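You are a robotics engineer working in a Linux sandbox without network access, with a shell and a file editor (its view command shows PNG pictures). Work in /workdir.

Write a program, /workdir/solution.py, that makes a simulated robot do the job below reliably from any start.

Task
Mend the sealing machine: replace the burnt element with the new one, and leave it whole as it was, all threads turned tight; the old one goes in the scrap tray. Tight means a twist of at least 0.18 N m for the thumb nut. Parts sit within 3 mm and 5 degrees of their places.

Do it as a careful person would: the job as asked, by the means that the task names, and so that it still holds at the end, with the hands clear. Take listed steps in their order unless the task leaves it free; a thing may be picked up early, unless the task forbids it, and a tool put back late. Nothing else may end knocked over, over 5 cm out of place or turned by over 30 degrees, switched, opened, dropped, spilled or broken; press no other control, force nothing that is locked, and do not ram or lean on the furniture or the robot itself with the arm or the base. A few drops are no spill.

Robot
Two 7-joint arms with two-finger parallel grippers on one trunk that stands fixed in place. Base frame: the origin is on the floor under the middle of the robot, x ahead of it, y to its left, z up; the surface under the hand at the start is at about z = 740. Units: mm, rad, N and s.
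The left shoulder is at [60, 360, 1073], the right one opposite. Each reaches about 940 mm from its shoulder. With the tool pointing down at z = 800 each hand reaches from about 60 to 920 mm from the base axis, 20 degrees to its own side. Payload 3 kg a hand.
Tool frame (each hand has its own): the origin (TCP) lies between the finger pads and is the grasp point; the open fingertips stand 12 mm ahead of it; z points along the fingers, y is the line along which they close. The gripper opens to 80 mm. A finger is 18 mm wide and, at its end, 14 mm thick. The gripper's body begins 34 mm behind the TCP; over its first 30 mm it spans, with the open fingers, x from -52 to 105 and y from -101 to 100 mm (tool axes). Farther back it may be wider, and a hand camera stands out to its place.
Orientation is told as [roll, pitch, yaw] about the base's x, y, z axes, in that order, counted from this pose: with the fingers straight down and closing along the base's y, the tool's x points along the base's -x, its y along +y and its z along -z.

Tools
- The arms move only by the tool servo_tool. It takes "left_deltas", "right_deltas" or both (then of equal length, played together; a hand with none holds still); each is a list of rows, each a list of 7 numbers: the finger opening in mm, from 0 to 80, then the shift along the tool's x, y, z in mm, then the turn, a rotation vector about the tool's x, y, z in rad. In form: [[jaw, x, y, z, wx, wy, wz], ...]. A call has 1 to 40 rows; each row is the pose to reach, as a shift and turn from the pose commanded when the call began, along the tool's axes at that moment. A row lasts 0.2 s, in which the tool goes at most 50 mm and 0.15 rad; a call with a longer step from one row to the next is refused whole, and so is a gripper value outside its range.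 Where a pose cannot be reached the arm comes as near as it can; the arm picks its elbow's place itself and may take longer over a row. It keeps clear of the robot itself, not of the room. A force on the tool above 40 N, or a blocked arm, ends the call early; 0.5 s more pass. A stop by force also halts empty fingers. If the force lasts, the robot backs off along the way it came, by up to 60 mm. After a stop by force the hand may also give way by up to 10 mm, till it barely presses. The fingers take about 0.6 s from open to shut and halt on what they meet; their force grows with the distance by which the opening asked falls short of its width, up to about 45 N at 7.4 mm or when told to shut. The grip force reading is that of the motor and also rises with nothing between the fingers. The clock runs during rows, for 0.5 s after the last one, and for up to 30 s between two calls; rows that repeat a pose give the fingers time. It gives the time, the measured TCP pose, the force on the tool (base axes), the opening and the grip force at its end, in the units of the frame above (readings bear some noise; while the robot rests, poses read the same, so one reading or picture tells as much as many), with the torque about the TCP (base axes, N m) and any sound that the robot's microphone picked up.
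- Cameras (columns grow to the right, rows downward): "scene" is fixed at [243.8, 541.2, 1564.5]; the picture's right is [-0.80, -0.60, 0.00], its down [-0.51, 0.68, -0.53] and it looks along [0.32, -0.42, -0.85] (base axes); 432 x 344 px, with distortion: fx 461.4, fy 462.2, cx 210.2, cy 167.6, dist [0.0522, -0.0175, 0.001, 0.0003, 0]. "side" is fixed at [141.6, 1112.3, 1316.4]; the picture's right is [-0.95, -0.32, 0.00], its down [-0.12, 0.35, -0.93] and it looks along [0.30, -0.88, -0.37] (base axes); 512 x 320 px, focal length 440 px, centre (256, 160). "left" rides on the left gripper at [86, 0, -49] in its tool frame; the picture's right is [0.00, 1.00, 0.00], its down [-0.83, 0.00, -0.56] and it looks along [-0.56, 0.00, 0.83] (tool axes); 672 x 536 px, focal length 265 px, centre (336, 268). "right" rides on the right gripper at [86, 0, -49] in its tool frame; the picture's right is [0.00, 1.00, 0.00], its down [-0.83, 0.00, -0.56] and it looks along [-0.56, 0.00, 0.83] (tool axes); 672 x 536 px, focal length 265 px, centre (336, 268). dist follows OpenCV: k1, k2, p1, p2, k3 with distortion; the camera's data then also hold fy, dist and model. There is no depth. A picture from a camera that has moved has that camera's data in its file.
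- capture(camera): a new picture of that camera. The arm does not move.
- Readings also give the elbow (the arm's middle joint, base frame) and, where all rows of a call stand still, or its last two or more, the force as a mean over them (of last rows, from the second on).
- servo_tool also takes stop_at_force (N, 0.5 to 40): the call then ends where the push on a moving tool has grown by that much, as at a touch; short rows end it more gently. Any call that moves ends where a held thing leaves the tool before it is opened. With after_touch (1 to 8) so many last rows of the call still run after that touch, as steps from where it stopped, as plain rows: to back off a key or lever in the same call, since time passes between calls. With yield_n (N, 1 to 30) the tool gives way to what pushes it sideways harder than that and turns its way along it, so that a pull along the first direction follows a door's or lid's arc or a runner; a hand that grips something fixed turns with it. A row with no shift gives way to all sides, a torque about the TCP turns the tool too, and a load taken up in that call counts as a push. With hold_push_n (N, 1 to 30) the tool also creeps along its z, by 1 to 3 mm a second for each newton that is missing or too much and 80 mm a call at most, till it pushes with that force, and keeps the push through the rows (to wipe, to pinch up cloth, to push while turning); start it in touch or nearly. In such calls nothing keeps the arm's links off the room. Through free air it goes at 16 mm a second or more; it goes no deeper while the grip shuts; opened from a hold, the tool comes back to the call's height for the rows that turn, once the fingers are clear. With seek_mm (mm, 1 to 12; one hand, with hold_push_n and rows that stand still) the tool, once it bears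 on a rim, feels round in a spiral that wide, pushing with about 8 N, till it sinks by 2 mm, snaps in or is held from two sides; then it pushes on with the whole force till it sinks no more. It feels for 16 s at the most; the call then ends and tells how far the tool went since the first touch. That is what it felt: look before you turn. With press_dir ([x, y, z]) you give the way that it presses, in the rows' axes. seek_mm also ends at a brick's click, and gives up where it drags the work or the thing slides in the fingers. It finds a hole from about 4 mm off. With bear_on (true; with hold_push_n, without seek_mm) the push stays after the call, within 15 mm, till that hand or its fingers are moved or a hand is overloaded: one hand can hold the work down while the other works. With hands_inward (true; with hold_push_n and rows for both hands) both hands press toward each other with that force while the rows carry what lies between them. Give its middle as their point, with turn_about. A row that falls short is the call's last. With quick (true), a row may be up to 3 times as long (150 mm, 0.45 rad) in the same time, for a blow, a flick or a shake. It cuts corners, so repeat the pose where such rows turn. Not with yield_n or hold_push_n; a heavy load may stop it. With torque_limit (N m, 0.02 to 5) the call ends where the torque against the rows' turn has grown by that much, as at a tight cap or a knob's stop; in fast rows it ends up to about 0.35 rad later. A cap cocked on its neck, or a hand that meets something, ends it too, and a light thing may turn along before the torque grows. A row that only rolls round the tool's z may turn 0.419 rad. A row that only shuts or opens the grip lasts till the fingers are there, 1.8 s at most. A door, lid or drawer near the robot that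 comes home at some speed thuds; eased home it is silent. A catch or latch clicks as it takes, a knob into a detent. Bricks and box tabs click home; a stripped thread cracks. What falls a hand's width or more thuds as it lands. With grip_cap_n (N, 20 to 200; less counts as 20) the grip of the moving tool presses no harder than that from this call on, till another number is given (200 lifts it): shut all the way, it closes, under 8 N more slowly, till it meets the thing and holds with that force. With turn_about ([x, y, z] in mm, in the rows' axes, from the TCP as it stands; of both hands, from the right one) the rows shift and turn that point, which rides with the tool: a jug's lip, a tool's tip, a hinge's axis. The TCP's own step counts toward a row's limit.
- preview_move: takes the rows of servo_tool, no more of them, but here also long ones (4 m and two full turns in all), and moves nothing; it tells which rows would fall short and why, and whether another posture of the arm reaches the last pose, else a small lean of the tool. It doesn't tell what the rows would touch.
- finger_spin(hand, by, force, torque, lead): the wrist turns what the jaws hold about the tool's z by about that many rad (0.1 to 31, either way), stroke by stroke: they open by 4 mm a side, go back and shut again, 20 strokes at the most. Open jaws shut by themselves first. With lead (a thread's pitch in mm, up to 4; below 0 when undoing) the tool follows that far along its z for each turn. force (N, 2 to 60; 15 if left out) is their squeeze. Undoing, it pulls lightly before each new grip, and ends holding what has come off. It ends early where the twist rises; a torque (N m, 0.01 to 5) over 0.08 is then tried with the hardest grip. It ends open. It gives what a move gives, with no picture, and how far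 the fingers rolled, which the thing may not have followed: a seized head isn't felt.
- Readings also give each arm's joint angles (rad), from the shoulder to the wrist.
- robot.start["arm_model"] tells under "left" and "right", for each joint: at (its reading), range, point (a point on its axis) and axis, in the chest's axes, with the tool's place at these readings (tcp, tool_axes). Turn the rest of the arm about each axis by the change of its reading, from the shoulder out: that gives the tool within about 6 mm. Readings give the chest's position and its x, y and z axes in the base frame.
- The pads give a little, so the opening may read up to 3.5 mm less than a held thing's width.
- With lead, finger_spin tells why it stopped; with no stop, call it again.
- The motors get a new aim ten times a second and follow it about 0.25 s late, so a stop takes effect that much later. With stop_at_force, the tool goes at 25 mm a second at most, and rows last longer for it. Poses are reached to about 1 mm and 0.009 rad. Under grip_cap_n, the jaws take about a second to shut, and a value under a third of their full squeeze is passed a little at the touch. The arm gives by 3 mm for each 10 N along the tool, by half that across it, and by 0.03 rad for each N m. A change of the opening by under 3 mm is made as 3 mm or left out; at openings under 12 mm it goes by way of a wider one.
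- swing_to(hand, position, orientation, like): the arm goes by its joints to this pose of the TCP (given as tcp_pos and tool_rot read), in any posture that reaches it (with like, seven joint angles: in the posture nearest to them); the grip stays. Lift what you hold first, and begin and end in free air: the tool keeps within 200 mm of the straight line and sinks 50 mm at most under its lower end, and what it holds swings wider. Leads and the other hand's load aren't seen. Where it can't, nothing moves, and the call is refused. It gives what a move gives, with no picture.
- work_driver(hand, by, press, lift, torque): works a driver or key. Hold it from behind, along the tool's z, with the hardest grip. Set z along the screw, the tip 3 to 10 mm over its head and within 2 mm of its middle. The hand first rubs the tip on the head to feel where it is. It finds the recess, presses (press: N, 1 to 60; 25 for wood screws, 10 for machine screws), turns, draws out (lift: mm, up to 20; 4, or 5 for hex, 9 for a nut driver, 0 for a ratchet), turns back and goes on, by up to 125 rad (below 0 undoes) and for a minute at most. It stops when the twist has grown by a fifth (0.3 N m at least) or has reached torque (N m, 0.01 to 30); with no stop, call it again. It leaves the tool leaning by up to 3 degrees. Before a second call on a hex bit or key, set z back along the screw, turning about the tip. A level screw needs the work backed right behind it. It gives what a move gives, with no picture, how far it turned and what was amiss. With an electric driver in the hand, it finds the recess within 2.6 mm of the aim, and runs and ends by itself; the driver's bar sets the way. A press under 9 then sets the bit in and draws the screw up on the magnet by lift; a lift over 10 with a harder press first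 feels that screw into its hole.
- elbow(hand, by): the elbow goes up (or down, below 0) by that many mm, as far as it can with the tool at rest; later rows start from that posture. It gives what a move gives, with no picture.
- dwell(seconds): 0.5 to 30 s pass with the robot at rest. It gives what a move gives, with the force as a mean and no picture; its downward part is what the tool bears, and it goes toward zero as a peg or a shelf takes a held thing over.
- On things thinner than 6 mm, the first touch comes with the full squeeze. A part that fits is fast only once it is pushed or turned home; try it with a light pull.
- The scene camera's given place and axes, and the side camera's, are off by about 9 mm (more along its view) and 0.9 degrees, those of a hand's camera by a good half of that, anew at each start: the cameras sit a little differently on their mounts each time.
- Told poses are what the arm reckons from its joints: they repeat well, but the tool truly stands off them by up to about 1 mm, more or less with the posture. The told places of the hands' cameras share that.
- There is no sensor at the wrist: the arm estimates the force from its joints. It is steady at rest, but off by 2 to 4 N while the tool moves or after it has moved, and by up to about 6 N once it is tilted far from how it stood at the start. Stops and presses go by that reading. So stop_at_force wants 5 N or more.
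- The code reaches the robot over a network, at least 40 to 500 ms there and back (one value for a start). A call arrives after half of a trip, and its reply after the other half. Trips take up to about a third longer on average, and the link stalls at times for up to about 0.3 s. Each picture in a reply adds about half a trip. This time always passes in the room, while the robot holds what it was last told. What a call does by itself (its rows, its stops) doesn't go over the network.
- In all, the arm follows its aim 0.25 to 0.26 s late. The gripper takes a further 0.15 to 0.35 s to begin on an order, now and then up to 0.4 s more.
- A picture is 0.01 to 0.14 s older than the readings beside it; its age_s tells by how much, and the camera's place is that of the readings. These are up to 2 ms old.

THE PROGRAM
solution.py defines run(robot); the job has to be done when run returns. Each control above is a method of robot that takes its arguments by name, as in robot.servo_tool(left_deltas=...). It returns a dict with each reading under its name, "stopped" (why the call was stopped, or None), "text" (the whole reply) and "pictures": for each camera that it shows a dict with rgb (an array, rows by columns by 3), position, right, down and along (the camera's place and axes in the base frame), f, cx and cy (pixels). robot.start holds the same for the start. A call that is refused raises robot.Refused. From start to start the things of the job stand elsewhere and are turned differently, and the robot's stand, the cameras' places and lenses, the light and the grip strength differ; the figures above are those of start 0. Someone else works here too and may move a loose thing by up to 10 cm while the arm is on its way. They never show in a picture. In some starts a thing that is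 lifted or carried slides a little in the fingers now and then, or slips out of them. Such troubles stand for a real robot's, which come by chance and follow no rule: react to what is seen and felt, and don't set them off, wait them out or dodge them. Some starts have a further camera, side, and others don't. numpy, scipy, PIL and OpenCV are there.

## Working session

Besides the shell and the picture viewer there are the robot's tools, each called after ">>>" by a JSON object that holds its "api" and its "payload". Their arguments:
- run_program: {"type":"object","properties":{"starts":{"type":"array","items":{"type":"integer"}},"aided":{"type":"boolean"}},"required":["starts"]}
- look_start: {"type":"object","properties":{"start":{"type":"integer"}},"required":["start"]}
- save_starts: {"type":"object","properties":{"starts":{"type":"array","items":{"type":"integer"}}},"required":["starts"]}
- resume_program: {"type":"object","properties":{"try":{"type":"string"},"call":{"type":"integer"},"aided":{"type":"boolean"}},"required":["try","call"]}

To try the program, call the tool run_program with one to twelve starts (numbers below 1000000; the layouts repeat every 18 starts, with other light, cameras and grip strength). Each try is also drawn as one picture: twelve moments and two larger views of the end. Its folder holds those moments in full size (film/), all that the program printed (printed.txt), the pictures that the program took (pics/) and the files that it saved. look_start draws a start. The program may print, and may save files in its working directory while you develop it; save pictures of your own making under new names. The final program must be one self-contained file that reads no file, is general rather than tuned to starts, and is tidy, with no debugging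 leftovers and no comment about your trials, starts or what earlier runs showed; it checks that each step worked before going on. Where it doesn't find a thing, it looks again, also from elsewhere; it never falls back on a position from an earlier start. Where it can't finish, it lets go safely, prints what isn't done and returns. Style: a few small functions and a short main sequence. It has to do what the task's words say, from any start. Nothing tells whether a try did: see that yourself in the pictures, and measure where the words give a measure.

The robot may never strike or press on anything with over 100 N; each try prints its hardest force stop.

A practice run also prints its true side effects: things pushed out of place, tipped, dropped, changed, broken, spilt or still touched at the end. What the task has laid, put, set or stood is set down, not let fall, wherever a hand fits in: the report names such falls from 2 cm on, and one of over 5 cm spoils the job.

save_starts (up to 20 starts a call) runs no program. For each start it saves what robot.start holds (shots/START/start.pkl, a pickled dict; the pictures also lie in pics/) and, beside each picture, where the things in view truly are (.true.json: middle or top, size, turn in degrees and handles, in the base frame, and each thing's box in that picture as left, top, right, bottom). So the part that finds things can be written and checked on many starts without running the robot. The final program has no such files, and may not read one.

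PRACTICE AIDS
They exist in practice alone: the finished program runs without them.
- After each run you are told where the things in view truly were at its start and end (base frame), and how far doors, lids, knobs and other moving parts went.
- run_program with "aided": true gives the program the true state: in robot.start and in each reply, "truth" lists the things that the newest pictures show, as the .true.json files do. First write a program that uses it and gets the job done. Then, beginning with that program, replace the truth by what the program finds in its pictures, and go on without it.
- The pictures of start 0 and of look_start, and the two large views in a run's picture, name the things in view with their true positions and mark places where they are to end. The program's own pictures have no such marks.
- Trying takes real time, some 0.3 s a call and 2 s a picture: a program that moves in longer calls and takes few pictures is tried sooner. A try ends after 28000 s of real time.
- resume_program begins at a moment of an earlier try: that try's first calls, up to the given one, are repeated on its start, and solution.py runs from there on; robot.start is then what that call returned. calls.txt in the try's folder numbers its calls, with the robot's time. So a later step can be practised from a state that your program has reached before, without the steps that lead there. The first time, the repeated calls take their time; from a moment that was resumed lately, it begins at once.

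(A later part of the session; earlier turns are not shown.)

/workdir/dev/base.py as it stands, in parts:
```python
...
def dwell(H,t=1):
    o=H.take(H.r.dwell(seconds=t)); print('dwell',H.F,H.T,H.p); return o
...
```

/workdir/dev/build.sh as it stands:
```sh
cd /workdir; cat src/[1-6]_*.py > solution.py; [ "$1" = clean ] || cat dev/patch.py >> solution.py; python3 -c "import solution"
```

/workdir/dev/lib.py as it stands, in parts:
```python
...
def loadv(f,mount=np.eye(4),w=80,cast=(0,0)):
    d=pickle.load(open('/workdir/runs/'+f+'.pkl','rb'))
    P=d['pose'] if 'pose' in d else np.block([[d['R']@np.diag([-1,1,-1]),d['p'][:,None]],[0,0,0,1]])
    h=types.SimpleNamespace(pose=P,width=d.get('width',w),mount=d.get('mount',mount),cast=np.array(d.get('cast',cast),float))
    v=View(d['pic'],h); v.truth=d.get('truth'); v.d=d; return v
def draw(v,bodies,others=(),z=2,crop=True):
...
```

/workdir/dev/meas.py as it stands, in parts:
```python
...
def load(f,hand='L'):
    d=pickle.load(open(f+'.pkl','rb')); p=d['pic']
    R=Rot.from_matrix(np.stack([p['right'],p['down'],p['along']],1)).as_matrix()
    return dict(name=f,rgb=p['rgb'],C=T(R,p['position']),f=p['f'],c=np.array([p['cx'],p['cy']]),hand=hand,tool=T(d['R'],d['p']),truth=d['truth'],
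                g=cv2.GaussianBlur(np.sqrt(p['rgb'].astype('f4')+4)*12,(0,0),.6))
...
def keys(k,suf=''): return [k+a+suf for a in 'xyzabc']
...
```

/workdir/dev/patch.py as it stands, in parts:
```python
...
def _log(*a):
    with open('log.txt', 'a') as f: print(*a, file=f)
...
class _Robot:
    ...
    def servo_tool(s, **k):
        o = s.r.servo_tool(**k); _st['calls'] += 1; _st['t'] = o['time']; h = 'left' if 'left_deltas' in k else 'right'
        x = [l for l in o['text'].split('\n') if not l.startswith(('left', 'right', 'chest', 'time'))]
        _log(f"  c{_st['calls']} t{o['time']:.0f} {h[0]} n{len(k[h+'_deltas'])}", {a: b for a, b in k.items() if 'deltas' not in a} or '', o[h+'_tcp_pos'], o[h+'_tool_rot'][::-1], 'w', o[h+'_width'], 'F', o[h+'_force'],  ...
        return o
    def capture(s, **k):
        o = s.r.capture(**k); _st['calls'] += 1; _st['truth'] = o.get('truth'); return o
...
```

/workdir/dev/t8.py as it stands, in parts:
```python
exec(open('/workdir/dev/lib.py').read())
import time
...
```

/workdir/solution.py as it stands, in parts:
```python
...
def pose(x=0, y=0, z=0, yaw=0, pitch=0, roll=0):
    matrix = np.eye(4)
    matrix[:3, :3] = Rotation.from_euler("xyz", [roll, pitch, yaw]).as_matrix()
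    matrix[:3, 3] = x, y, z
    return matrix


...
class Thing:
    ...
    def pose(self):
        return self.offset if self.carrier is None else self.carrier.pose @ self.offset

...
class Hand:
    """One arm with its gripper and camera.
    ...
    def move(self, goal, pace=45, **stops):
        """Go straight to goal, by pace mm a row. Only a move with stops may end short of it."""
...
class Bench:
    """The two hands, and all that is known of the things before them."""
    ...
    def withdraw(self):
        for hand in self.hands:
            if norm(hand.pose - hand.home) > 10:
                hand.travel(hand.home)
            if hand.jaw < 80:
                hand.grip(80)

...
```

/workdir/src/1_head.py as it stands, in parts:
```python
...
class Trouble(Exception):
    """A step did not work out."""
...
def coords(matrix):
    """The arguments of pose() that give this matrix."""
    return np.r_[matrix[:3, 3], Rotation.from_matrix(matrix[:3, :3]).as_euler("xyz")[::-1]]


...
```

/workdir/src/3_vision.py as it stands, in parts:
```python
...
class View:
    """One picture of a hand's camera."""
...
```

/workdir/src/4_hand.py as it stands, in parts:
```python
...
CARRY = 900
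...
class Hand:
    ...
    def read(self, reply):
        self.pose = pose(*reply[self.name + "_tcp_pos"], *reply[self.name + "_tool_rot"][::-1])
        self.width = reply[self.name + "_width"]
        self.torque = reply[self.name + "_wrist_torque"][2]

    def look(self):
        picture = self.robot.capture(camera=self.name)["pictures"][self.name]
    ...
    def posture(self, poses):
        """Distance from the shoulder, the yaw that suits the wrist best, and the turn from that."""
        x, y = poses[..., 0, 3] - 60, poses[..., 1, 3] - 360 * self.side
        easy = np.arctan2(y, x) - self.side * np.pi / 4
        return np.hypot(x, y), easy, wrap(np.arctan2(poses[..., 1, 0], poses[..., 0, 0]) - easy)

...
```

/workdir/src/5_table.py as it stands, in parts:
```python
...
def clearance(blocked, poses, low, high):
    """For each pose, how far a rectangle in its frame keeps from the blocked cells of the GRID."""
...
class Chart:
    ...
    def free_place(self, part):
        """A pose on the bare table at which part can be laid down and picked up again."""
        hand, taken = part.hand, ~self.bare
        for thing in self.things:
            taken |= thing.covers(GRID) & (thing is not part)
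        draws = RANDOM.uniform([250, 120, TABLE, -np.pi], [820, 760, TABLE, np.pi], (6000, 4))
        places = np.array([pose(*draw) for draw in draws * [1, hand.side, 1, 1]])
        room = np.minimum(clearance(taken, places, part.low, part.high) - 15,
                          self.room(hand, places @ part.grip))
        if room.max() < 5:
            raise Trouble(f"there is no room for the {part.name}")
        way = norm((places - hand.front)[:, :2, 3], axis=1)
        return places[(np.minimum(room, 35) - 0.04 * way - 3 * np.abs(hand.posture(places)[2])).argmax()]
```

View /workdir/v.png

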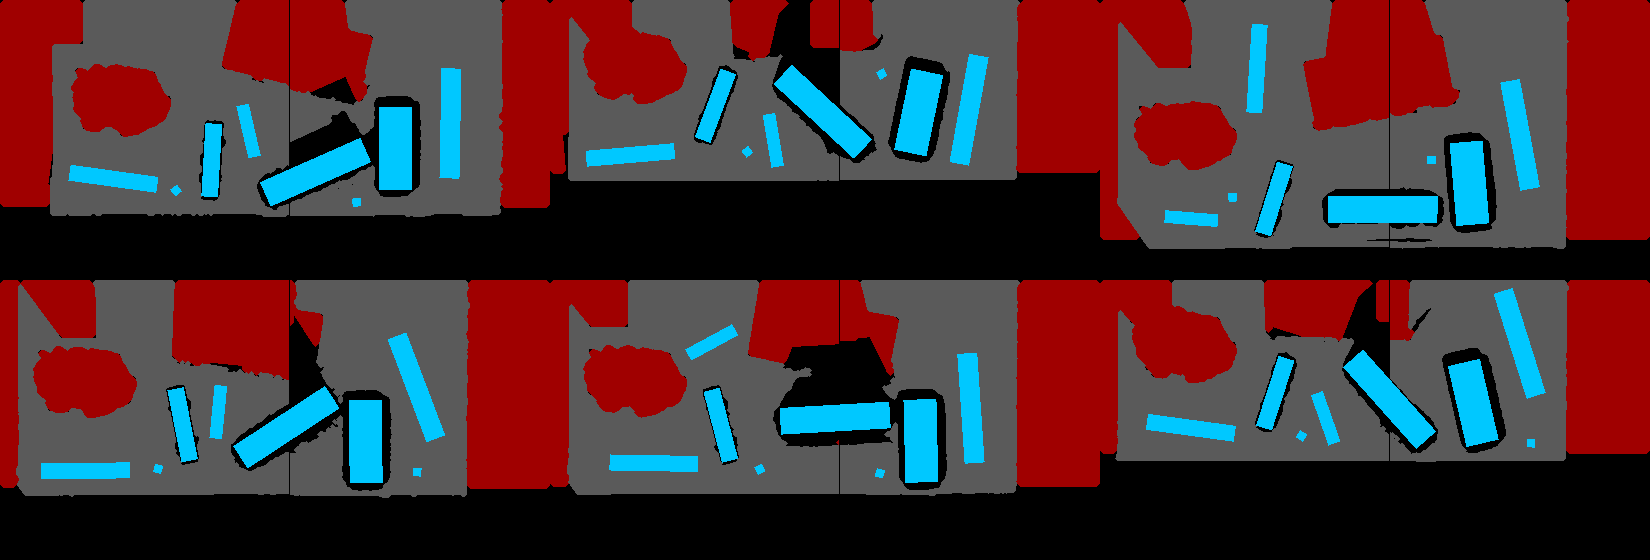

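```bash
cd /workdir; python3 - <<'E'
s=open('src/5_table.py').read()
old=s[s.index('        room = np.minimum(clearance(taken'):]
new='''        grips = places @ part.grip
        on_the_way = grips.copy()
        on_the_way[:, :3, 3] = 0.7 * grips[:, :3, 3] + 0.3 * hand.front[:3, 3] + [0, 0, CARRY]
        room = np.minimum.reduce([clearance(taken, places, part.low, part.high) - 10,
                                  self.room(hand, grips), self.room(hand, on_the_way)])
        if room.max() < 8:
            raise Trouble(f"there is no room for the {part.name}")
        way = norm((places - hand.front)[:, :2, 3], axis=1)
        return places[(np.minimum(room, 28) - 0.04 * way - 3 * np.abs(hand.posture(places)[2])).argmax()]
'''
s=s.replace(old,new); open('src/5_table.py','w').write(s)
s=open('dev/lib.py').read()
s=s.replace("    v=View(d['pic'],h);","    if d['pic']['rgb'].ndim<3: d['pic']['rgb']=cv2.imdecode(d['pic']['rgb'],1)\n    v=View(d['pic'],h);")
open('dev/lib.py','w').write(s)
E
sh dev/build.sh
```

```text
(no output)
```

>>> {"api": "run_program", "payload": {"starts": [0], "aided": true}}

```text
start 0: the program crashed; ended at 56 s after 22 calls; force stops 0; side effects: none; picture: runs/014_start0/film.png
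truly, at the start (base frame, mm): sealing machine middle [559.0, 18.0, 795.0], turned -116.0 degrees; new element middle [471.0, 330.0, 760.0], turned -15.0 degrees; tape cover middle [574.0, 33.0, 804.0], turned -116.0 degrees; clamp frame middle [574.0, 33.0, 805.0], turned -116.0 degrees; press arm middle [568.0, 22.0, 834.0], turned -116.0 degrees; thumb nut middle [626.0, 138.0, 809.0], turned -116.0 degrees; thumb nut middle [522.0, -71.0, 809.0], turned -116.0 degrees; burnt element middle [574.0, 33.0, 802.0], turned -116.0 degrees; scrap tray top [545.0, -248.0, 744.0], turned 90.0 degrees; spares rest middle [471.0, 330.0, 748.0], turned -105.0 degrees; scrap tray middle [545.0, -248.0, 752.0], turned -90.0 degrees; leaflet middle [834.0, 22.0, 873.0], turned -89.0 degrees
truly, at the end (base frame, mm): sealing machine middle [559.0, 18.0, 795.0], turned -116.0 degrees; new element middle [471.0, 330.0, 760.0], turned -15.0 degrees; tape cover middle [574.0, 33.0, 804.0], turned -116.0 degrees; clamp frame middle [574.0, 33.0, 805.0], turned -116.0 degrees; press arm middle [568.0, 22.0, 834.0], turned -116.0 degrees; thumb nut middle [626.0, 138.0, 809.0], turned -116.0 degrees; thumb nut middle [522.0, -71.0, 809.0], turned -116.0 degrees; burnt element middle [574.0, 33.0, 802.0], turned -116.0 degrees; scrap tray top [545.0, -248.0, 744.0], turned 90.0 degrees; scrap tray middle [545.0, -248.0, 752.0], turned -90.0 degrees; spares rest middle [471.0, 330.0, 748.0], turned -105.0 degrees
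Stopped: the right hand did not get through. Not done: park the press arm, park the thumb nut, park the thumb nut, park the clamp frame, park the tape cover, scrap the burnt element, refit the new element, refit the tape cover, refit the clamp frame, refit the thumb nut, refit the thumb nut, refit the press arm
Traceback (most recent call last):
  File "solution.py", line 897, in run
    try: _run(_Robot(robot))
         ~~~~^^^^^^^^^^^^^^^
  File "solution.py", line 848, in run
    bench.withdraw()
    ~~~~~~~~~~~~~~^^
  File "solution.py", line 669, in withdraw
    hand.travel(hand.home)
    ~~~~~~~~~~~^^^^^^^^^^^
  File "solution.py", line 440, in travel
    self.move(self.front @ pose(yaw=values[3]))
    ~~~~~~~~~^^^^^^^^^^^^^^^^^^^^^^^^^^^^^^^^^^
  File "solution.py", line 427, in move
    raise Trouble(f"the {self.name} hand did not get through")
<run_path>.Trouble: the right hand did not get through
```

```bash
cd /workdir; cut -c1-330 runs/014_start0/log.txt | head -70; wc -l solution.py
```

```text
== survey  c0 t0 cpu0
  c1 t2 l n7  [385.6, 340.2, 1109.6] [0.002, 0.0, 0.0] w 80.0 F [-0.4, 1.2, 1.4] Tz -0.19 
  c2 t4 r n6  [385.8, -340.5, 1109.4] [0.0, 0.0, 0.0] w 80.0 F [0.9, -0.3, -0.2] Tz 0.03 
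LOOK v1 c3 left 386.0 340.1 1109.6 | 1 0 -1
== calibrate left c3 t4 cpu1
  c4 t6 l n7  [385.6, 119.3, 1110.4] [0.002, 0.0, 0.0] w 80.0 F [-1.4, 1.3, 1.2] Tz -0.15 
LOOK v2 c5 left 385.6 119.7 1110.3 | 2 0 -0
   FIT v2 machine s20 q0.29 at 566.9 15.2 792.1 | 1111 -0 0  d 22.5 14.8 -5.9 | 11 -0 0
   FIT v2 machine s20 q0.69 at 577.9 35.5 790.7 | -2028 -2 0  d -6.0 -14.5 -7.3 | 14 -2 0
   FIT v2 machine s20 q0.26 at 541.2 -33.7 793.6 | 1107 2 1  d 0.9 15.7 -4.4 | 7 2 1
   FIT v2 machine s20 q0.32 at 565.5 11.9 791.8 | -2030 -2 -1  d -12.9 -15.1 -6.2 | 12 -2 -1
   FIT v2 machine s20 q0.30 at 566.4 15.6 792.5 | 1106 2 2  d -10.9 15.1 -5.5 | 6 2 2
   FIT v2 machine s20 q0.33 at 588.7 65.1 796.2 | -2036 2 -2  d -3.7 -18.1 -1.8 | 5 2 -2
  c6 t11 l n9  [577.4, 35.2, 924.7] [-0.461, 0.0, -0.002] w 80.0 F [-0.2, 0.5, 0.7] Tz -0.22 
LOOK v3 c7 left 577.7 35.4 924.6 | -461 1 -1
   FIT v3 machine s20 q0.77 at 578.6 34.6 791.0 | -2029 -6 -5  d 0.4 1.0 -7.0 | -1 -6 -5
  c8 t17 l n26  [578.7, 34.7, 925.1] [2.686, 0.0, 0.0] w 80.0 F [1.4, 1.4, 1.1] Tz -0.19 
LOOK v4 c9 left 578.0 34.4 925.1 | 2686 -0 -2
   FIT v4 machine s20 q0.73 at 568.1 32.5 790.9 | -2027 1 -2  d 6.6 -8.5 -7.1 | 2 1 -2
   FIT v2 machine s20 q0.68 at 577.9 35.5 790.8 | -2028 -3 0  d -7.0 7.4 -7.2 | -1 -3 0
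   FIT v3 machine s20 q0.76 at 578.6 34.7 791.0 | -2029 -6 -5  d -6.6 8.5 -7.0 | -2 -6 -5
   FIT v4 machine s20 q0.73 at 568.1 32.2 791.0 | -2029 3 1  d 0.3 0.2 -7.0 | -2 3 1
   FIT v2 machine s2 q0.68 at 573.9 33.2 797.8 | -2028 -0 -0  d -0.1 0.5 -0.2 | -0 -0 -0
   FIT v3 machine s2 q0.76 at 573.4 33.4 798.0 | -2028 -1 -2  d 0.0 -0.0 0.0 | 0 -1 -2
   FIT v4 machine s2 q0.73 at 573.4 33.3 798.0 | -2028 -1 -0  d 0.1 -0.0 0.0 | -0 -1 -0
  c10 t22 l n9  [431.3, 300.4, 899.8] [2.686, 0.0, 0.0] w 80.0 F [-0.4, 0.8, 2.4] Tz -0.17 
  c11 t28 l n29  [386.4, 340.2, 1110.4] [-0.004, 0.002, -0.003] w 80.0 F [-0.3, 0.9, 0.0] Tz -0.13 
LOOK v5 c12 left 386.5 340.4 1110.3 | -4 0 -3
   FIT v5 new element s20 q0.21 at 319.8 632.2 755.9 | 1576 -1 -2  d -27.9 3.6 -0.1 | 26 -1 -2
   FIT v5 new element s20 q0.43 at 319.9 613.8 755.9 | 1576 0 -2  d -7.2 1.0 -0.1 | 26 0 -2
   FIT v5 new element s20 q0.85 at 471.3 330.1 756.1 | 2877 1 -1  d -0.3 -0.2 0.1 | 27 1 -1
  c13 t31 l n3  [385.7, 339.5, 1110.2] [0.004, -0.005, 0.002] w 80.0 F [-0.6, 1.1, 0.3] Tz -0.03 
LOOK v6 c14 right 386.0 -340.2 1110.0 | 0 -0 -0
== calibrate right c14 t31 cpu7
  c15 t33 r n7  [385.5, -120.0, 1109.5] [0.0, 0.0, 0.0] w 80.0 F [-0.2, -0.3, 0.2] Tz -0.13 
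LOOK v7 c16 right 385.5 -120.0 1109.8 | 0 0 0
   FIT v7 machine s20 q0.53 at 573.0 35.2 793.1 | -2029 3 -0  d -1.5 -1.2 -4.9 | -1 3 -0
   FIT v7 machine s20 q0.33 at 553.9 7.1 805.1 | 1098 -3 -0  d 8.2 5.2 7.1 | -2 -3 -0
   FIT v7 machine s20 q0.56 at 570.4 35.1 794.4 | -2029 -3 -6  d -1.0 -3.6 -3.6 | 12 -3 -6
   FIT v7 machine s20 q0.24 at 532.7 -47.7 791.4 | 1096 2 -0  d -19.4 -1.9 -6.6 | -4 2 -0
   FIT v7 machine s20 q0.57 at 570.5 34.9 794.5 | -2031 -3 -8  d -31.7 -2.3 -3.5 | 10 -3 -8
   FIT v7 machine s20 q0.35 at 558.9 7.3 797.0 | 1081 -1 -2  d -22.9 0.6 -1.0 | -19 -1 -2
   FIT v7 machine s20 q0.27 at 585.8 60.4 793.1 | -2023 -1 0  d 3.0 -1.1 -4.9 | 19 -1 0
  c17 t38 r n9  [570.9, 34.8, 925.3] [-0.465, 0.0, 0.0] w 80.0 F [0.1, -0.1, -0.8] Tz -0.08 
LOOK v8 c18 right 570.7 34.5 925.3 | -464 -0 0
   FIT v8 machine s20 q0.61 at 573.9 32.4 793.0 | -2029 3 -14  d 0.7 4.2 -5.0 | 2 3 -14
  c19 t44 r n26  [574.1, 32.6, 924.7] [2.688, -0.003, 0.0] w 80.0 F [0.6, 1.3, 0.8] Tz 0.04 
LOOK v9 c20 right 572.4 32.7 924.9 | 2688 -2 -0
   FIT v9 machine s20 q0.60 at 571.8 35.0 792.9 | -2024 -12 5  d -1.5 -3.0 -5.1 | 5 -12 5
   FIT v9 machine s20 q0.14 at 539.9 -32.1 794.0 | 1113 6 -10  d 15.2 -9.1 -4.0 | 13 6 -10
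   FIT v9 machine s20 q0.15 at 555.8 0.2 793.7 | -2028 -6 10  d -11.7 8.2 -4.3 | 14 -6 10
   FIT v9 machine s20 q0.20 at 554.7 -1.8 793.5 | 1113 5 -11  d 6.0 -3.5 -4.5 | 13 5 -11
   FIT v9 machine s20 q0.60 at 571.8 34.9 792.9 | -2024 -12 6  d -6.9 1.7 -5.1 | 17 -12 6
   FIT v9 machine s20 q0.21 at 561.4 18.9 792.9 | 1150 -3 -5  d -3.3 1.0 -5.1 | 50 -3 -5
   FIT v9 machine s20 q0.25 at 587.4 62.8 796.7 | -2027 7 6  d -7.9 1.9 -1.3 | 14 7 6
   FIT v7 machine s20 q0.57 at 572.1 34.9 793.5 | -2032 2 -2  d -0.1 0.2 -4.5 | -7 2 -2
   FIT v8 machine s20 q0.62 at 574.0 32.4 792.9 | -2029 3 -14  d 1.4 3.0 -5.1 | -4 3 -14
   FIT v9 machine s20 q0.60 at 571.8 35.0 792.9 | -2024 -12 5  d -0.1 -0.1 -5.1 | 0 -12 5
   FIT v7 machine s2 q0.57 at 572.2 33.9 797.9 | -2032 -0 -1  d 0.1 -0.8 -0.1 | -1 -0 -1
   FIT v8 machine s2 q0.63 at 572.7 33.3 798.1 | -2030 -1 -3  d 0.4 0.0 0.1 | 1 -1 -3
   FIT v9 machine s2 q0.59 at 572.8 33.5 797.9 | -2029 -3 -0  d 0.2 0.1 -0.1 | 2 -3 -0
  c21 t54 r n10  [439.3, -229.2, 900.4] [2.698, 0.002, 0.003] w 80.0 F [1.1, 0.8, -0.4] Tz -0.04 X the right forearm leant on something, up to 117 N stops so far: 1 stopped in row 9 (right hand): the arm was blocked (forearm on something outside); the commanded pose is now the measured one
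!! TROUBLE survey the right hand did not get through
  c22 t56 r n3  [427.5, -240.8, 897.0] [2.729, 0.016, 0.024] w 80.0 F [-0.1, 1.5, -0.5] Tz -0.12 X the right forearm leant on something, up to 107 N hardest press of base, trunk or arm so far: 100 N stops so far: 2 stopped in row 2 (right hand): the arm was blocked (forearm on something outside); t
Traceback (most recent call last):
  File "solution.py", line 897, in run
    try: _run(_Robot(robot))
         ~~~~^^^^^^^^^^^^^^^
  File "solution.py", line 848, in run
    bench.withdraw()
899 solution.py
```

View /workdir/runs/014_start0/film.png

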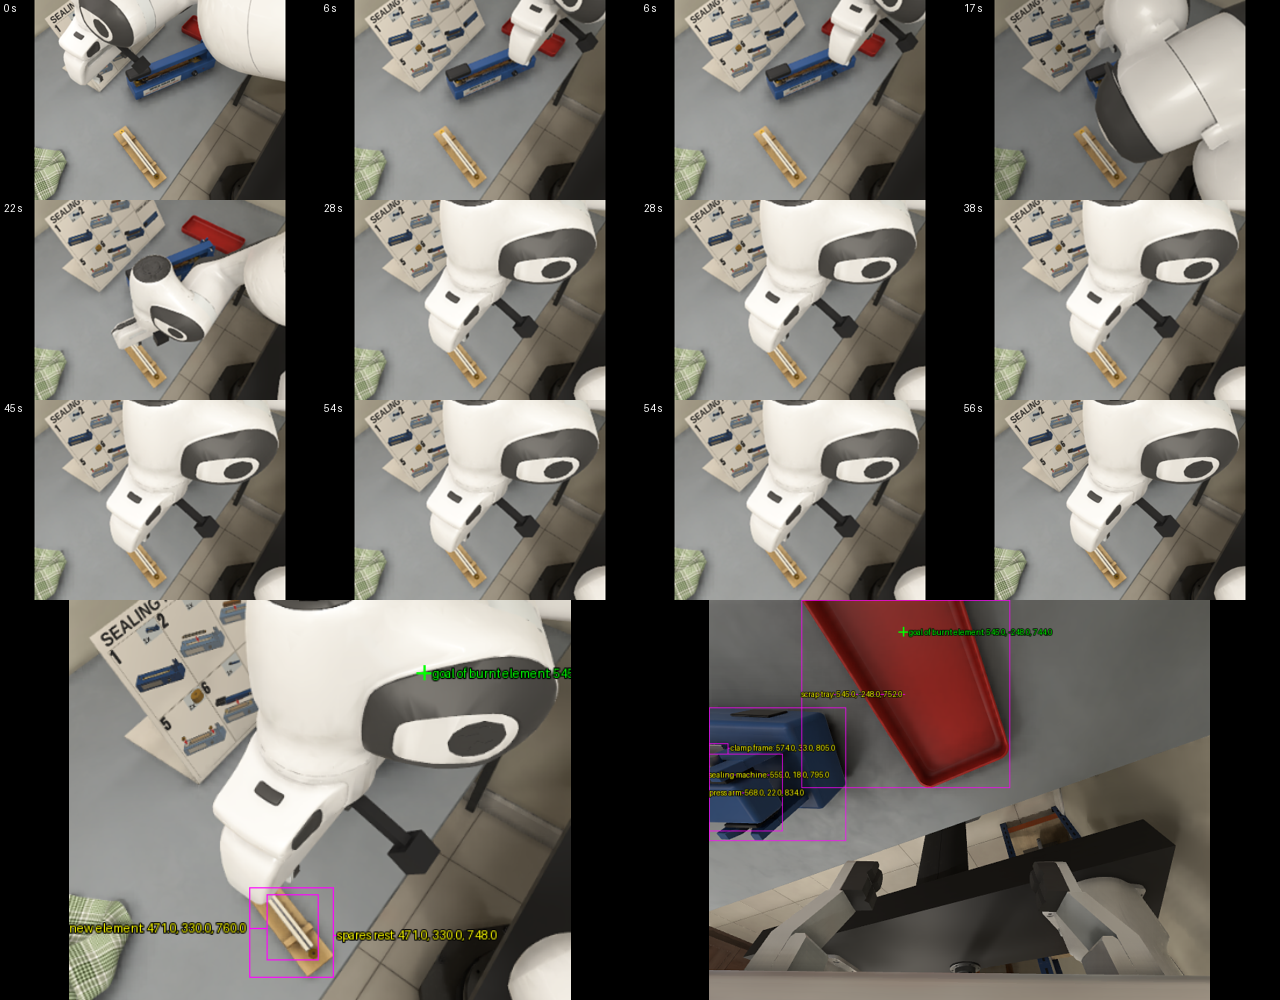

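```bash
cd /workdir; grep -n "leant" runs/014_start0/log.txt | cut -c1-600; ls runs/014_start0/film; python3 - <<'E'
import pickle,json
s=pickle.load(open('/workdir/shots/0/start.pkl','rb'))
print(s.keys()); print(json.dumps(s['arm_model'])[:2500])
E
```

```text
62:  c21 t54 r n10  [439.3, -229.2, 900.4] [2.698, 0.002, 0.003] w 80.0 F [1.1, 0.8, -0.4] Tz -0.04 X the right forearm leant on something, up to 117 N stops so far: 1 stopped in row 9 (right hand): the arm was blocked (forearm on something outside); the commanded pose is now the measured one
64:  c22 t56 r n3  [427.5, -240.8, 897.0] [2.729, 0.016, 0.024] w 80.0 F [-0.1, 1.5, -0.5] Tz -0.12 X the right forearm leant on something, up to 107 N hardest press of base, trunk or arm so far: 100 N stops so far: 2 stopped in row 2 (right hand): the arm was blocked (forearm on something outside); t
00_0s.png
01_6s.png
02_6s.png
03_17s.png
04_22s.png
05_28s.png
06_28s.png
07_38s.png
08_45s.png
09_54s.png
10_54s.png
11_56s.png
dict_keys(['stopped', 'text', 'time', 'left_tcp_pos', 'left_tool_rot', 'left_force', 'left_wrist_torque', 'left_width', 'left_gripper_force', 'left_joint angles', 'left_elbow', 'right_tcp_pos', 'right_tool_rot', 'right_force', 'right_wrist_torque', 'right_width', 'right_gripper_force', 'right_joint angles', 'right_elbow', 'chest position', 'chest axes', 'pictures', 'arm_model'])
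{"left": {"at": [0.08186, -0.08133, 0.07994, 2.18306, 0.00768, 1.04039, 0.15882], "range": [[-2.86234, 2.86234], [-1.72788, 1.72788], [-2.86234, 2.86234], [0.10472, 3.03687], [-2.86234, 2.86234], [-0.57596, 3.12414], [-3.64774, 2.07694]], "point": [[60.0, 360.0, 0.0], [60.0, 360.0, 0.0], [34.4, 362.1, 315.0], [115.5, 348.8, 321.6], [483.7, 289.6, 198.3], [483.7, 289.6, 198.3], [570.5, 275.8, 91.2]], "axis": [[0.0, 0.0, -1.0], [0.0818, 0.9966, 0.0], [0.081, -0.0067, -0.9967], [0.1608, 0.987, 0.0065], [-0.8515, 0.1354, 0.5065], [0.157, 0.9876, -0.0001], [0.0008, 0.0, 1.0]], "slides": [false, false, false, false, false, false, false], "tcp": [570.4, 275.8, -8.8], "tool_axes": [[-1.0, -0.0012, 0.0008], [-0.0012, 1.0, 0.0], [-0.0008, 0.0, -1.0]]}, "right": {"at": [0.18134, -0.32568, 0.14992, 2.31221, 0.05271, 1.15227, 0.30177], "range": [[-2.86234, 2.86234], [-1.72788, 1.72788], [-2.86234, 2.86234], [0.10472, 3.03687], [-2.86234, 2.86234], [-0.57596, 3.12414], [-3.64774, 2.07694]], "point": [[60.0, -360.0, 0.0], [60.0, -360.0, 0.0], [-39.5, -378.2, 299.4], [34.3, -352.2, 325.5], [400.0, -233.6, 244.7], [400.0, -233.6, 244.7], [483.9, -207.4, 137.7]], "axis": [[0.0, 0.0, 1.0], [-0.1804, 0.9836, 0.0], [-0.3147, -0.0577, 0.9474], [-0.3176, 0.947, -0.0478], [0.8722, 0.272, -0.4065], [-0.2976, 0.9547, 0.0003], [-0.0002, 0.0002, -1.0]], "slides": [false, false, false, false, false, false, false], "tcp": [483.9, -207.4, 37.7], "tool_axes": [[-1.0, -0.0004, 0.0002], [-0.0004, 1.0, 0.0002], [-0.0002, 0.0002, -1.0]]}}
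```

```bash
cd /workdir; cat > dev/x1.py <<'E'

def run(robot):
    R=_Robot(robot); b=Bench(R); _st['bench']=b; L=b.left if hasattr(b,'left') else b.hands[0]
    rd=Hand.read
    def read(s,o): rd(s,o); s.o=o
    Hand.read=read
    b.withdraw()
    f=open('elbow.txt','w')
    for x,y,z in ((430,250,900),(575,-35,925),(650,420,900),(400,400,900)):
        easy=L.posture(pose(x,y,z))[1]
        for turn in (.8,0,-.8,-1.2,-1.6,-2.0,-2.3,-2.6,-2.0,-1,0,.8,1.4,2,2.3,2.6,2,.8):
            L.move(pose(x,y,z,easy+turn)); print(x,y,turn,round(easy+turn,2),L.o['left_elbow'],L.o['left_joint angles'],file=f)
E
cat src/[1-6]_*.py dev/patch.py dev/x1.py > solution.py
```

```text
(no output)
```

>>> {"api": "run_program", "payload": {"starts": [0]}}

```text
start 0: the program ran to its end; ended at 147 s after 74 calls; force stops 0; side effects: none; picture: runs/015_start0/film.png
truly, at the start (base frame, mm): sealing machine middle [559.0, 18.0, 795.0], turned -116.0 degrees; new element middle [471.0, 330.0, 760.0], turned -15.0 degrees; tape cover middle [574.0, 33.0, 804.0], turned -116.0 degrees; clamp frame middle [574.0, 33.0, 805.0], turned -116.0 degrees; press arm middle [568.0, 22.0, 834.0], turned -116.0 degrees; thumb nut middle [626.0, 138.0, 809.0], turned -116.0 degrees; thumb nut middle [522.0, -71.0, 809.0], turned -116.0 degrees; burnt element middle [574.0, 33.0, 802.0], turned -116.0 degrees; scrap tray top [545.0, -248.0, 744.0], turned 90.0 degrees; spares rest middle [471.0, 330.0, 748.0], turned -105.0 degrees; scrap tray middle [545.0, -248.0, 752.0], turned -90.0 degrees; leaflet middle [834.0, 22.0, 873.0], turned -89.0 degrees
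truly, at the end (base frame, mm): sealing machine middle [559.0, 18.0, 795.0], turned -116.0 degrees; new element middle [471.0, 330.0, 760.0], turned -15.0 degrees; tape cover middle [574.0, 33.0, 804.0], turned -116.0 degrees; clamp frame middle [574.0, 33.0, 805.0], turned -116.0 degrees; press arm middle [568.0, 22.0, 834.0], turned -116.0 degrees; thumb nut middle [626.0, 138.0, 809.0], turned -116.0 degrees; thumb nut middle [522.0, -71.0, 809.0], turned -116.0 degrees; burnt element middle [574.0, 33.0, 802.0], turned -116.0 degrees; scrap tray top [545.0, -248.0, 744.0], turned 90.0 degrees; spares rest middle [471.0, 330.0, 748.0], turned -105.0 degrees; tea towel middle [674.0, 620.0, 763.0], its own corners [[736.0, 722.0, 774.0], [622.0, 703.0, 741.0], [667.0, 573.0, 798.0], [770.0, 556.0, 745.0]], 26% lying open; scrap tray middle [545.0, -248.0, 752.0], turned -90.0 degrees
```

```bash
cd /workdir; cat runs/015_start0/elbow.txt | tr -d ','
```

```text
430 250 0.8 -0.27 [90.9 345.3 1398.1] [0.183 -0.152 0.113 2.766 0.031 0.529 -0.007]
430 250 0 -1.07 [92.0 349.0 1398.0] [0.264 -0.152 0.028 2.766 0.007 0.527 -0.789]
430 250 -0.8 -1.87 [94.2 352.9 1398.0] [0.344 -0.15 -0.059 2.766 -0.012 0.525 -1.58]
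430 250 -1.2 -2.27 [92.9 356.0 1397.9] [0.384 -0.154 -0.101 2.77 -0.026 0.525 -1.97]
430 250 -1.6 -2.67 [94.9 357.1 1397.9] [0.422 -0.152 -0.14 2.768 -0.052 0.524 -2.344]
430 250 -2.0 -3.07 [96.1 359.1 1398.0] [0.464 -0.152 -0.187 2.765 -0.054 0.529 -2.749]
430 250 -2.3 -3.37 [96.0 361.2 1398.1] [0.494 -0.154 -0.218 2.766 -0.065 0.529 -3.035]
430 250 -2.6 -3.67 [95.9 363.2 1398.1] [0.525 -0.157 -0.251 2.772 -0.077 0.517 -3.334]
430 250 -2.0 -3.07 [96.2 359.0 1398.2] [0.463 -0.152 -0.183 2.766 -0.058 0.529 -2.744]
430 250 -1 -2.07 [93.2 354.2 1397.9] [0.361 -0.154 -0.077 2.77 -0.016 0.524 -1.775]
430 250 0 -1.07 [92.0 349.1 1398.0] [0.257 -0.152 0.035 2.766 0.003 0.529 -0.785]
430 250 0.8 -0.27 [91.0 344.1 1398.0] [0.176 -0.15 0.119 2.768 0.035 0.52 -0.012]
430 250 1.4 0.33 [90.0 340.9 1398.1] [0.117 -0.154 0.183 2.766 0.061 0.527 0.571]
430 250 2 0.93 [88.0 338.0 1398.0] [0.052 -0.157 0.251 2.766 0.079 0.527 1.162]
430 250 2.3 1.23 [88.0 335.9 1398.1] [0.023 -0.159 0.284 2.768 0.089 0.527 1.447]
430 250 2.6 1.53 [87.0 334.0 1397.0] [-0.012 -0.161 0.321 2.768 0.098 0.529 1.749]
430 250 2 0.93 [88.9 338.1 1398.0] [0.052 -0.155 0.251 2.766 0.08 0.527 1.157]
430 250 0.8 -0.27 [92.1 343.9 1398.1] [0.171 -0.15 0.126 2.765 0.03 0.527 -0.005]
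575 -35 0.8 -0.64 [251.1 254.0 1316.0] [0.403 0.482 0.279 1.812 -0.164 0.873 0.115]
575 -35 0 -1.44 [260.1 266.0 1313.0] [0.288 0.503 0.408 1.803 -0.25 0.887 -0.627]
575 -35 -0.8 -2.24 [269.9 280.1 1309.9] [0.173 0.531 0.541 1.803 -0.344 0.901 -1.375]
575 -35 -1.2 -2.64 [277.1 287.8 1307.0] [0.11 0.552 0.611 1.799 -0.382 0.913 -1.745]
575 -35 -1.6 -3.04 [283.1 294.9 1302.9] [0.058 0.576 0.675 1.798 -0.442 0.923 -2.114]
575 -35 -2.0 -3.44 [288.9 303.0 1298.8] [0.007 0.604 0.742 1.789 -0.497 0.946 -2.478]
575 -35 -2.3 -3.74 [294.2 310.0 1294.8] [-0.037 0.628 0.794 1.785 -0.534 0.962 -2.761]
575 -35 -2.6 -4.04 [298.9 316.9 1292.0] [-0.08 0.649 0.846 1.791 -0.578 0.965 -3.035]
575 -35 -2.0 -3.44 [289.1 302.9 1298.0] [0.005 0.604 0.742 1.789 -0.492 0.949 -2.485]
575 -35 -1 -2.44 [273.1 283.0 1309.0] [0.148 0.538 0.569 1.805 -0.363 0.899 -1.557]
575 -35 0 -1.44 [259.0 265.9 1314.1] [0.295 0.499 0.398 1.806 -0.244 0.881 -0.632]
575 -35 0.8 -0.64 [249.1 253.0 1317.1] [0.414 0.478 0.267 1.812 -0.159 0.869 0.112]
575 -35 1.4 -0.04 [243.0 243.9 1317.2] [0.503 0.473 0.168 1.808 -0.099 0.873 0.677]
575 -35 2 0.56 [236.1 235.1 1318.1] [0.588 0.468 0.072 1.81 -0.038 0.869 1.237]
575 -35 2.3 0.86 [231.9 231.1 1318.9] [0.637 0.463 0.021 1.817 -0.016 0.855 1.527]
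575 -35 2.6 1.16 [230.1 226.0 1318.1] [0.677 0.468 -0.024 1.808 0.019 0.869 1.803]
575 -35 2 0.56 [234.9 235.0 1319.0] [0.592 0.464 0.07 1.81 -0.04 0.873 1.239]
575 -35 0.8 -0.64 [249.1 252.9 1317.0] [0.417 0.478 0.262 1.815 -0.159 0.866 0.115]
650 420 0.8 0.12 [247.9 373.9 1339.0] [-0.056 0.361 -0.045 2.054 0.021 0.724 0.002]
650 420 0 -0.68 [246.9 387.0 1338.9] [-0.176 0.363 0.077 2.049 -0.042 0.737 -0.761]
650 420 -0.8 -1.48 [244.9 398.9 1339.0] [-0.295 0.367 0.199 2.058 -0.106 0.723 -1.513]
650 420 -1.2 -1.88 [245.1 405.9 1338.0] [-0.356 0.374 0.262 2.054 -0.138 0.731 -1.892]
650 420 -1.6 -2.28 [244.0 412.9 1337.9] [-0.417 0.379 0.325 2.053 -0.176 0.738 -2.267]
650 420 -2.0 -2.68 [243.9 420.1 1336.1] [-0.476 0.389 0.386 2.049 -0.218 0.742 -2.637]
650 420 -2.3 -2.98 [241.9 424.9 1335.9] [-0.524 0.394 0.436 2.053 -0.246 0.742 -2.916]
650 420 -2.6 -3.28 [241.9 432.1 1334.0] [-0.572 0.407 0.485 2.051 -0.279 0.744 -3.199]
650 420 -2.0 -2.68 [242.9 420.0 1336.8] [-0.483 0.387 0.393 2.053 -0.208 0.744 -2.648]
650 420 -1 -1.68 [244.9 403.0 1339.1] [-0.33 0.368 0.234 2.059 -0.124 0.723 -1.702]
650 420 0 -0.68 [246.8 387.0 1339.0] [-0.178 0.363 0.079 2.053 -0.045 0.73 -0.754]
650 420 0.8 0.12 [247.9 375.1 1340.0] [-0.061 0.36 -0.04 2.056 0.023 0.726 -0.003]
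650 420 1.4 0.72 [248.8 366.0 1339.0] [0.028 0.363 -0.133 2.058 0.072 0.723 0.564]
650 420 2 1.32 [251.2 356.1 1337.9] [0.117 0.372 -0.225 2.047 0.12 0.742 1.136]
650 420 2.3 1.62 [249.9 352.1 1338.9] [0.161 0.37 -0.271 2.058 0.152 0.724 1.412]
650 420 2.6 1.92 [251.0 346.0 1338.0] [0.211 0.377 -0.321 2.056 0.169 0.733 1.702]
650 420 2 1.32 [251.2 356.0 1338.2] [0.115 0.374 -0.223 2.049 0.124 0.735 1.126]
650 420 0.8 0.12 [248.0 375.0 1340.1] [-0.061 0.36 -0.042 2.056 0.023 0.724 -0.002]
400 400 0.8 0.13 [52.1 363.9 1399.1] [-0.072 -0.279 -0.051 2.899 -0.031 0.525 0.042]
400 400 0 -0.67 [50.2 376.0 1399.0] [0.051 -0.284 -0.192 2.904 -0.108 0.515 -0.71]
400 400 -0.8 -1.47 [49.0 390.1 1398.1] [0.176 -0.291 -0.34 2.894 -0.182 0.534 -1.463]
400 400 -1.2 -1.87 [47.1 395.9 1396.9] [0.232 -0.298 -0.403 2.899 -0.241 0.531 -1.817]
400 400 -1.6 -2.27 [47.2 403.7 1395.9] [0.3 -0.305 -0.485 2.896 -0.272 0.536 -2.196]
400 400 -2.0 -2.67 [45.9 411.9 1395.0] [0.365 -0.316 -0.559 2.89 -0.318 0.548 -2.56]
400 400 -2.3 -2.97 [45.0 418.3 1393.8] [0.407 -0.325 -0.606 2.89 -0.37 0.55 -2.822]
400 400 -2.6 -3.27 [43.1 426.2 1392.2] [0.461 -0.339 -0.675 2.89 -0.398 0.557 -3.114]
400 400 -2.0 -2.67 [45.0 411.9 1395.1] [0.365 -0.318 -0.559 2.894 -0.323 0.543 -2.562]
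400 400 -1 -1.67 [48.0 393.0 1398.0] [0.202 -0.297 -0.372 2.897 -0.213 0.531 -1.637]
400 400 0 -0.67 [51.1 376.0 1399.1] [0.051 -0.281 -0.192 2.899 -0.106 0.524 -0.71]
400 400 0.8 0.13 [52.0 364.0 1399.1] [-0.072 -0.279 -0.052 2.901 -0.028 0.52 0.035]
400 400 1.4 0.73 [53.0 354.0 1399.0] [-0.162 -0.279 0.052 2.899 0.03 0.522 0.588]
400 400 2 1.33 [55.1 344.9 1398.8] [-0.255 -0.279 0.157 2.901 0.087 0.52 1.152]
400 400 2.3 1.63 [52.9 340.0 1399.0] [-0.3 -0.288 0.211 2.902 0.12 0.525 1.435]
400 400 2.6 1.93 [55.0 335.1 1399.0] [-0.346 -0.286 0.265 2.899 0.148 0.524 1.71]
400 400 2 1.33 [54.0 344.9 1399.0] [-0.255 -0.283 0.157 2.901 0.089 0.522 1.15]
400 400 0.8 0.13 [51.0 363.9 1399.2] [-0.068 -0.281 -0.056 2.904 -0.024 0.513 0.031]
```

```bash
cd /workdir; cat > solution.py <<'E'
def run(robot):
    o=robot.dwell(seconds=.5)
    print(o['right_tcp_pos'],o['right_tool_rot'],o['right_elbow'],o['right_joint angles'],o['left_elbow'])
    import numpy as np
    for k in range(5):
        y=o['right_tool_rot'][2]; c,s=np.cos(y),np.sin(y); d=np.array([-140,-280])/7
        o=robot.servo_tool(right_deltas=[[80,-(c*d[0]+s*d[1]),-s*d[0]+c*d[1],3,0,0,0]])
        print(o['right_tcp_pos'],o['right_elbow'],o['right_joint angles'],o['stopped'])
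    robot.capture(camera='side'); robot.capture(camera='left')
E
```

```text
(no output)
```

>>> {"api": "resume_program", "payload": {"try": "014_start0", "call": 20}}

```text
start 0: the program ran to its end; ended at 50 s after 8 calls; force stops 0; side effects: none; picture: runs/016_start0/film.png
truly, at the start (base frame, mm): sealing machine middle [559.0, 18.0, 795.0], turned -116.0 degrees; new element middle [471.0, 330.0, 760.0], turned -15.0 degrees; tape cover middle [574.0, 33.0, 804.0], turned -116.0 degrees; clamp frame middle [574.0, 33.0, 805.0], turned -116.0 degrees; press arm middle [568.0, 22.0, 834.0], turned -116.0 degrees; thumb nut middle [626.0, 138.0, 809.0], turned -116.0 degrees; thumb nut middle [522.0, -71.0, 809.0], turned -116.0 degrees; burnt element middle [574.0, 33.0, 802.0], turned -116.0 degrees; scrap tray top [545.0, -248.0, 744.0], turned 90.0 degrees; spares rest middle [471.0, 330.0, 748.0], turned -105.0 degrees; scrap tray middle [545.0, -248.0, 752.0], turned -90.0 degrees; leaflet middle [834.0, 22.0, 873.0], turned -89.0 degrees
truly, at the end (base frame, mm): sealing machine middle [559.0, 18.0, 795.0], turned -116.0 degrees; new element middle [471.0, 330.0, 760.0], turned -15.0 degrees; tape cover middle [574.0, 33.0, 804.0], turned -116.0 degrees; clamp frame middle [574.0, 33.0, 805.0], turned -116.0 degrees; press arm middle [568.0, 22.0, 834.0], turned -116.0 degrees; thumb nut middle [626.0, 138.0, 809.0], turned -116.0 degrees; thumb nut middle [522.0, -71.0, 809.0], turned -116.0 degrees; burnt element middle [574.0, 33.0, 802.0], turned -116.0 degrees; scrap tray top [545.0, -248.0, 744.0], turned 90.0 degrees; scrap tray middle [545.0, -248.0, 752.0], turned -90.0 degrees; spares rest middle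 [471.0, 330.0, 748.0], turned -105.0 degrees; leaflet middle [834.0, 22.0, 873.0], turned -89.0 degrees
[574.2, 32.7, 924.9] [0.0, -0.004, 2.688] [304.0, -324.9, 1286.8] [-0.122, 0.677, 0.899, 1.789, -0.623, 0.99, -1.658] [-28.0, 103.0, 1255.0]
[554.0, -7.4, 921.8] [283.2, -347.9, 1312.1] [-0.251, 0.576, 0.944, 1.965, -0.593, 0.902, -1.686] None
[534.0, -47.8, 918.1] [257.0, -365.0, 1332.9] [-0.386, 0.476, 1.0, 2.122, -0.55, 0.826, -1.735] None
[514.7, -87.5, 915.6] [229.7, -379.0, 1351.1] [-0.553, 0.387, 1.096, 2.264, -0.508, 0.757, -1.796] None
[493.8, -127.4, 911.9] [195.9, -380.0, 1369.1] [-0.747, 0.276, 1.216, 2.405, -0.412, 0.681, -1.904] None
[473.6, -166.7, 909.5] [153.8, -361.0, 1386.1] [-1.07, 0.124, 1.485, 2.534, -0.211, 0.609, -2.1] None
```

```bash
cd /workdir; cat > solution.py <<'E'
import numpy as np
def run(robot):
    def show(t,o,h='right'): print(t,o['time'],o[h+'_tcp_pos'],o[h+'_tool_rot'],o[h+'_elbow'],np.round(o[h+'_joint angles'],2),[l for l in o['text'].split('\n') if not l.startswith(('left','right','chest','time'))])
    o=robot.dwell(seconds=.5); show('L',o,'left')
    o=robot.elbow(hand='left',by=300); show('L up',o,'left')
    o=robot.swing_to(hand='left',position=[386,340,1110],orientation=[0,0,0],like=[0,-.6,0,2.6,0,1.1,0]); show('L swing',o,'left')
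    o=robot.elbow(hand='right',by=300); show('up',o)
    def go(d,n):
        y=o['right_tool_rot'][2]; c,s=np.cos(y),np.sin(y)
        return robot.servo_tool(right_deltas=[[80,-(c*d[0]+s*d[1])*k/n,(-s*d[0]+c*d[1])*k/n,0,0,0,-d[2]*k/n] for k in range(1,n+1)])
    o=go([-70,-140,0],4); show('half',o)
    o=go([-70,-140,0],4); show('front',o)
    o=go([0,0,-2.7],20); show('turned',o)
    o=robot.elbow(hand='right',by=300); show('up',o)
    o=robot.elbow(hand='right',by=300); show('up',o)
    o=go([140,0,0],4); show('out',o)
    o=robot.elbow(hand='right',by=300); show('up',o)
E
```

```text
(no output)
```

>>> {"api": "resume_program", "payload": {"try": "014_start0", "call": 20}}

```text
start 0: the program ran to its end; ended at 62 s after 11 calls; force stops 0; side effects: none; picture: runs/017_start0/film.png
truly, at the start (base frame, mm): sealing machine middle [559.0, 18.0, 795.0], turned -116.0 degrees; new element middle [471.0, 330.0, 760.0], turned -15.0 degrees; tape cover middle [574.0, 33.0, 804.0], turned -116.0 degrees; clamp frame middle [574.0, 33.0, 805.0], turned -116.0 degrees; press arm middle [568.0, 22.0, 834.0], turned -116.0 degrees; thumb nut middle [626.0, 138.0, 809.0], turned -116.0 degrees; thumb nut middle [522.0, -71.0, 809.0], turned -116.0 degrees; burnt element middle [574.0, 33.0, 802.0], turned -116.0 degrees; scrap tray top [545.0, -248.0, 744.0], turned 90.0 degrees; spares rest middle [471.0, 330.0, 748.0], turned -105.0 degrees; scrap tray middle [545.0, -248.0, 752.0], turned -90.0 degrees; leaflet middle [834.0, 22.0, 873.0], turned -89.0 degrees
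truly, at the end (base frame, mm): sealing machine middle [559.0, 18.0, 795.0], turned -116.0 degrees; new element middle [471.0, 330.0, 760.0], turned -15.0 degrees; tape cover middle [574.0, 33.0, 804.0], turned -116.0 degrees; clamp frame middle [574.0, 33.0, 805.0], turned -116.0 degrees; press arm middle [568.0, 22.0, 834.0], turned -116.0 degrees; thumb nut middle [626.0, 138.0, 809.0], turned -116.0 degrees; thumb nut middle [522.0, -71.0, 809.0], turned -116.0 degrees; burnt element middle [574.0, 33.0, 802.0], turned -116.0 degrees; scrap tray top [545.0, -248.0, 744.0], turned 90.0 degrees; scrap tray middle [545.0, -248.0, 752.0], turned -90.0 degrees; spares rest middle [471.0, 330.0, 748.0], turned -105.0 degrees; leaflet middle [834.0, 22.0, 873.0], turned -89.0 degrees
L 45.7 [385.7, 339.7, 1110.3] [0.002, -0.005, 0.003] [-28.0, 103.1, 1255.0] [-1.02 -1.15  0.79  2.58  0.71  1.56 -0.63] []
L up 47.6 [385.8, 340.4, 1109.6] [0.003, -0.004, 0.005] [-93.0, 331.7, 1360.0] [-0.11 -0.75  0.14  2.64  0.1   1.24 -0.03] []
L swing 48.6 [385.9, 340.2, 1109.7] [0.003, -0.004, 0.003] [-91.9, 366.1, 1362.0] [ 0.05 -0.74  0.01  2.64  0.    1.24  0.06] []
up 50.0 [574.1, 32.7, 924.9] [0.0, -0.004, 2.688] [263.8, -275.2, 1313.0] [ 0.22  0.51  0.48  1.81 -0.29  0.89 -1.86] []
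half 51.4 [503.9, -107.4, 924.8] [-0.005, -0.001, 2.688] [170.9, -320.0, 1378.1] [-0.02  0.13  0.53  2.35 -0.09  0.68 -2.1 ] []
front 52.7 [433.3, -247.0, 924.6] [-0.005, -0.001, 2.688] [64.8, -328.0, 1398.1] [-0.08 -0.23  0.4   2.74  0.16  0.61 -2.51] []
turned 57.3 [433.4, -247.5, 924.6] [0.002, 0.0, -0.013] [55.0, -294.0, 1393.2] [-0.44 -0.29  0.78  2.73  0.34  0.64  0.06] []
up 58.5 [433.6, -247.3, 924.9] [0.002, -0.002, -0.01] [62.0, -317.0, 1397.1] [-0.21 -0.24  0.54  2.74  0.21  0.62  0.15] []
up 59.4 [433.5, -247.1, 925.0] [0.002, 0.0, -0.01] [62.0, -317.0, 1397.1] [-0.21 -0.24  0.54  2.74  0.22  0.62  0.15] []
out 60.7 [574.2, -247.6, 925.5] [0.0, 0.003, -0.009] [191.1, -357.0, 1372.2] [-0.29  0.17  0.5   2.29 -0.13  0.71  0.31] []
up 61.6 [573.7, -247.7, 925.4] [0.002, 0.0, -0.011] [190.1, -357.2, 1372.0] [-0.29  0.17  0.5   2.3  -0.12  0.7   0.31] []
```

```bash
cd /workdir; python3 - <<'E'
s=open('src/4_hand.py').read()
s=s.replace('''        self.torque = reply[self.name + "_wrist_torque"][2]
''','''        self.torque = reply[self.name + "_wrist_torque"][2]
        self.joints = np.array(reply[self.name + "_joint angles"])
''')
s=s.replace('''            raise Trouble(f"the {self.name} hand did not get through")

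''','''            raise Trouble(f"the {self.name} hand did not get through")
        if goal[2, 3] > CARRY - 5 and abs(self.joints[2]) > 0.2:
            self.straighten()

    def straighten(self):
        """Turns of the hand twist the upper arm; left so, the elbow would swing out sideways."""
        like = self.joints * [1, 1, 0, 1, 0, 1, 1] + self.joints[2] * np.eye(7)[0]
        values = coords(self.pose).tolist()
        self.read(self.robot.swing_to(hand=self.name, position=values[:3], orientation=values[:2:-1],
                                      like=like.tolist()))

''')
open('src/4_hand.py','w').write(s)
s=open('dev/patch.py').read()
s=s.replace("'Tz', o[h+'_wrist_torque'][2],","'Tz', o[h+'_wrist_torque'][2], 'j3', o[h+'_joint angles'][2], 'ey', round(o[h+'_elbow'][1]),")
s=s.replace("    def capture(s, **k):","""    def swing_to(s, **k):
        o = s.r.swing_to(**k); _st['calls'] += 1; h = k['hand']
        x = [l for l in o['text'].split('\\n') if not l.startswith(('left', 'right', 'chest', 'time'))]
        _log(f"  c{_st['calls']} t{o['time']:.0f} {h[0]} swing", o[h+'_tcp_pos'], 'j3', o[h+'_joint angles'][2], ('X ' + ' '.join(x)[:200]) if ''.join(x) else ''); return o
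    def capture(s, **k):""")
open('dev/patch.py','w').write(s)
E
sh dev/build.sh
```

```text
(no output)
```

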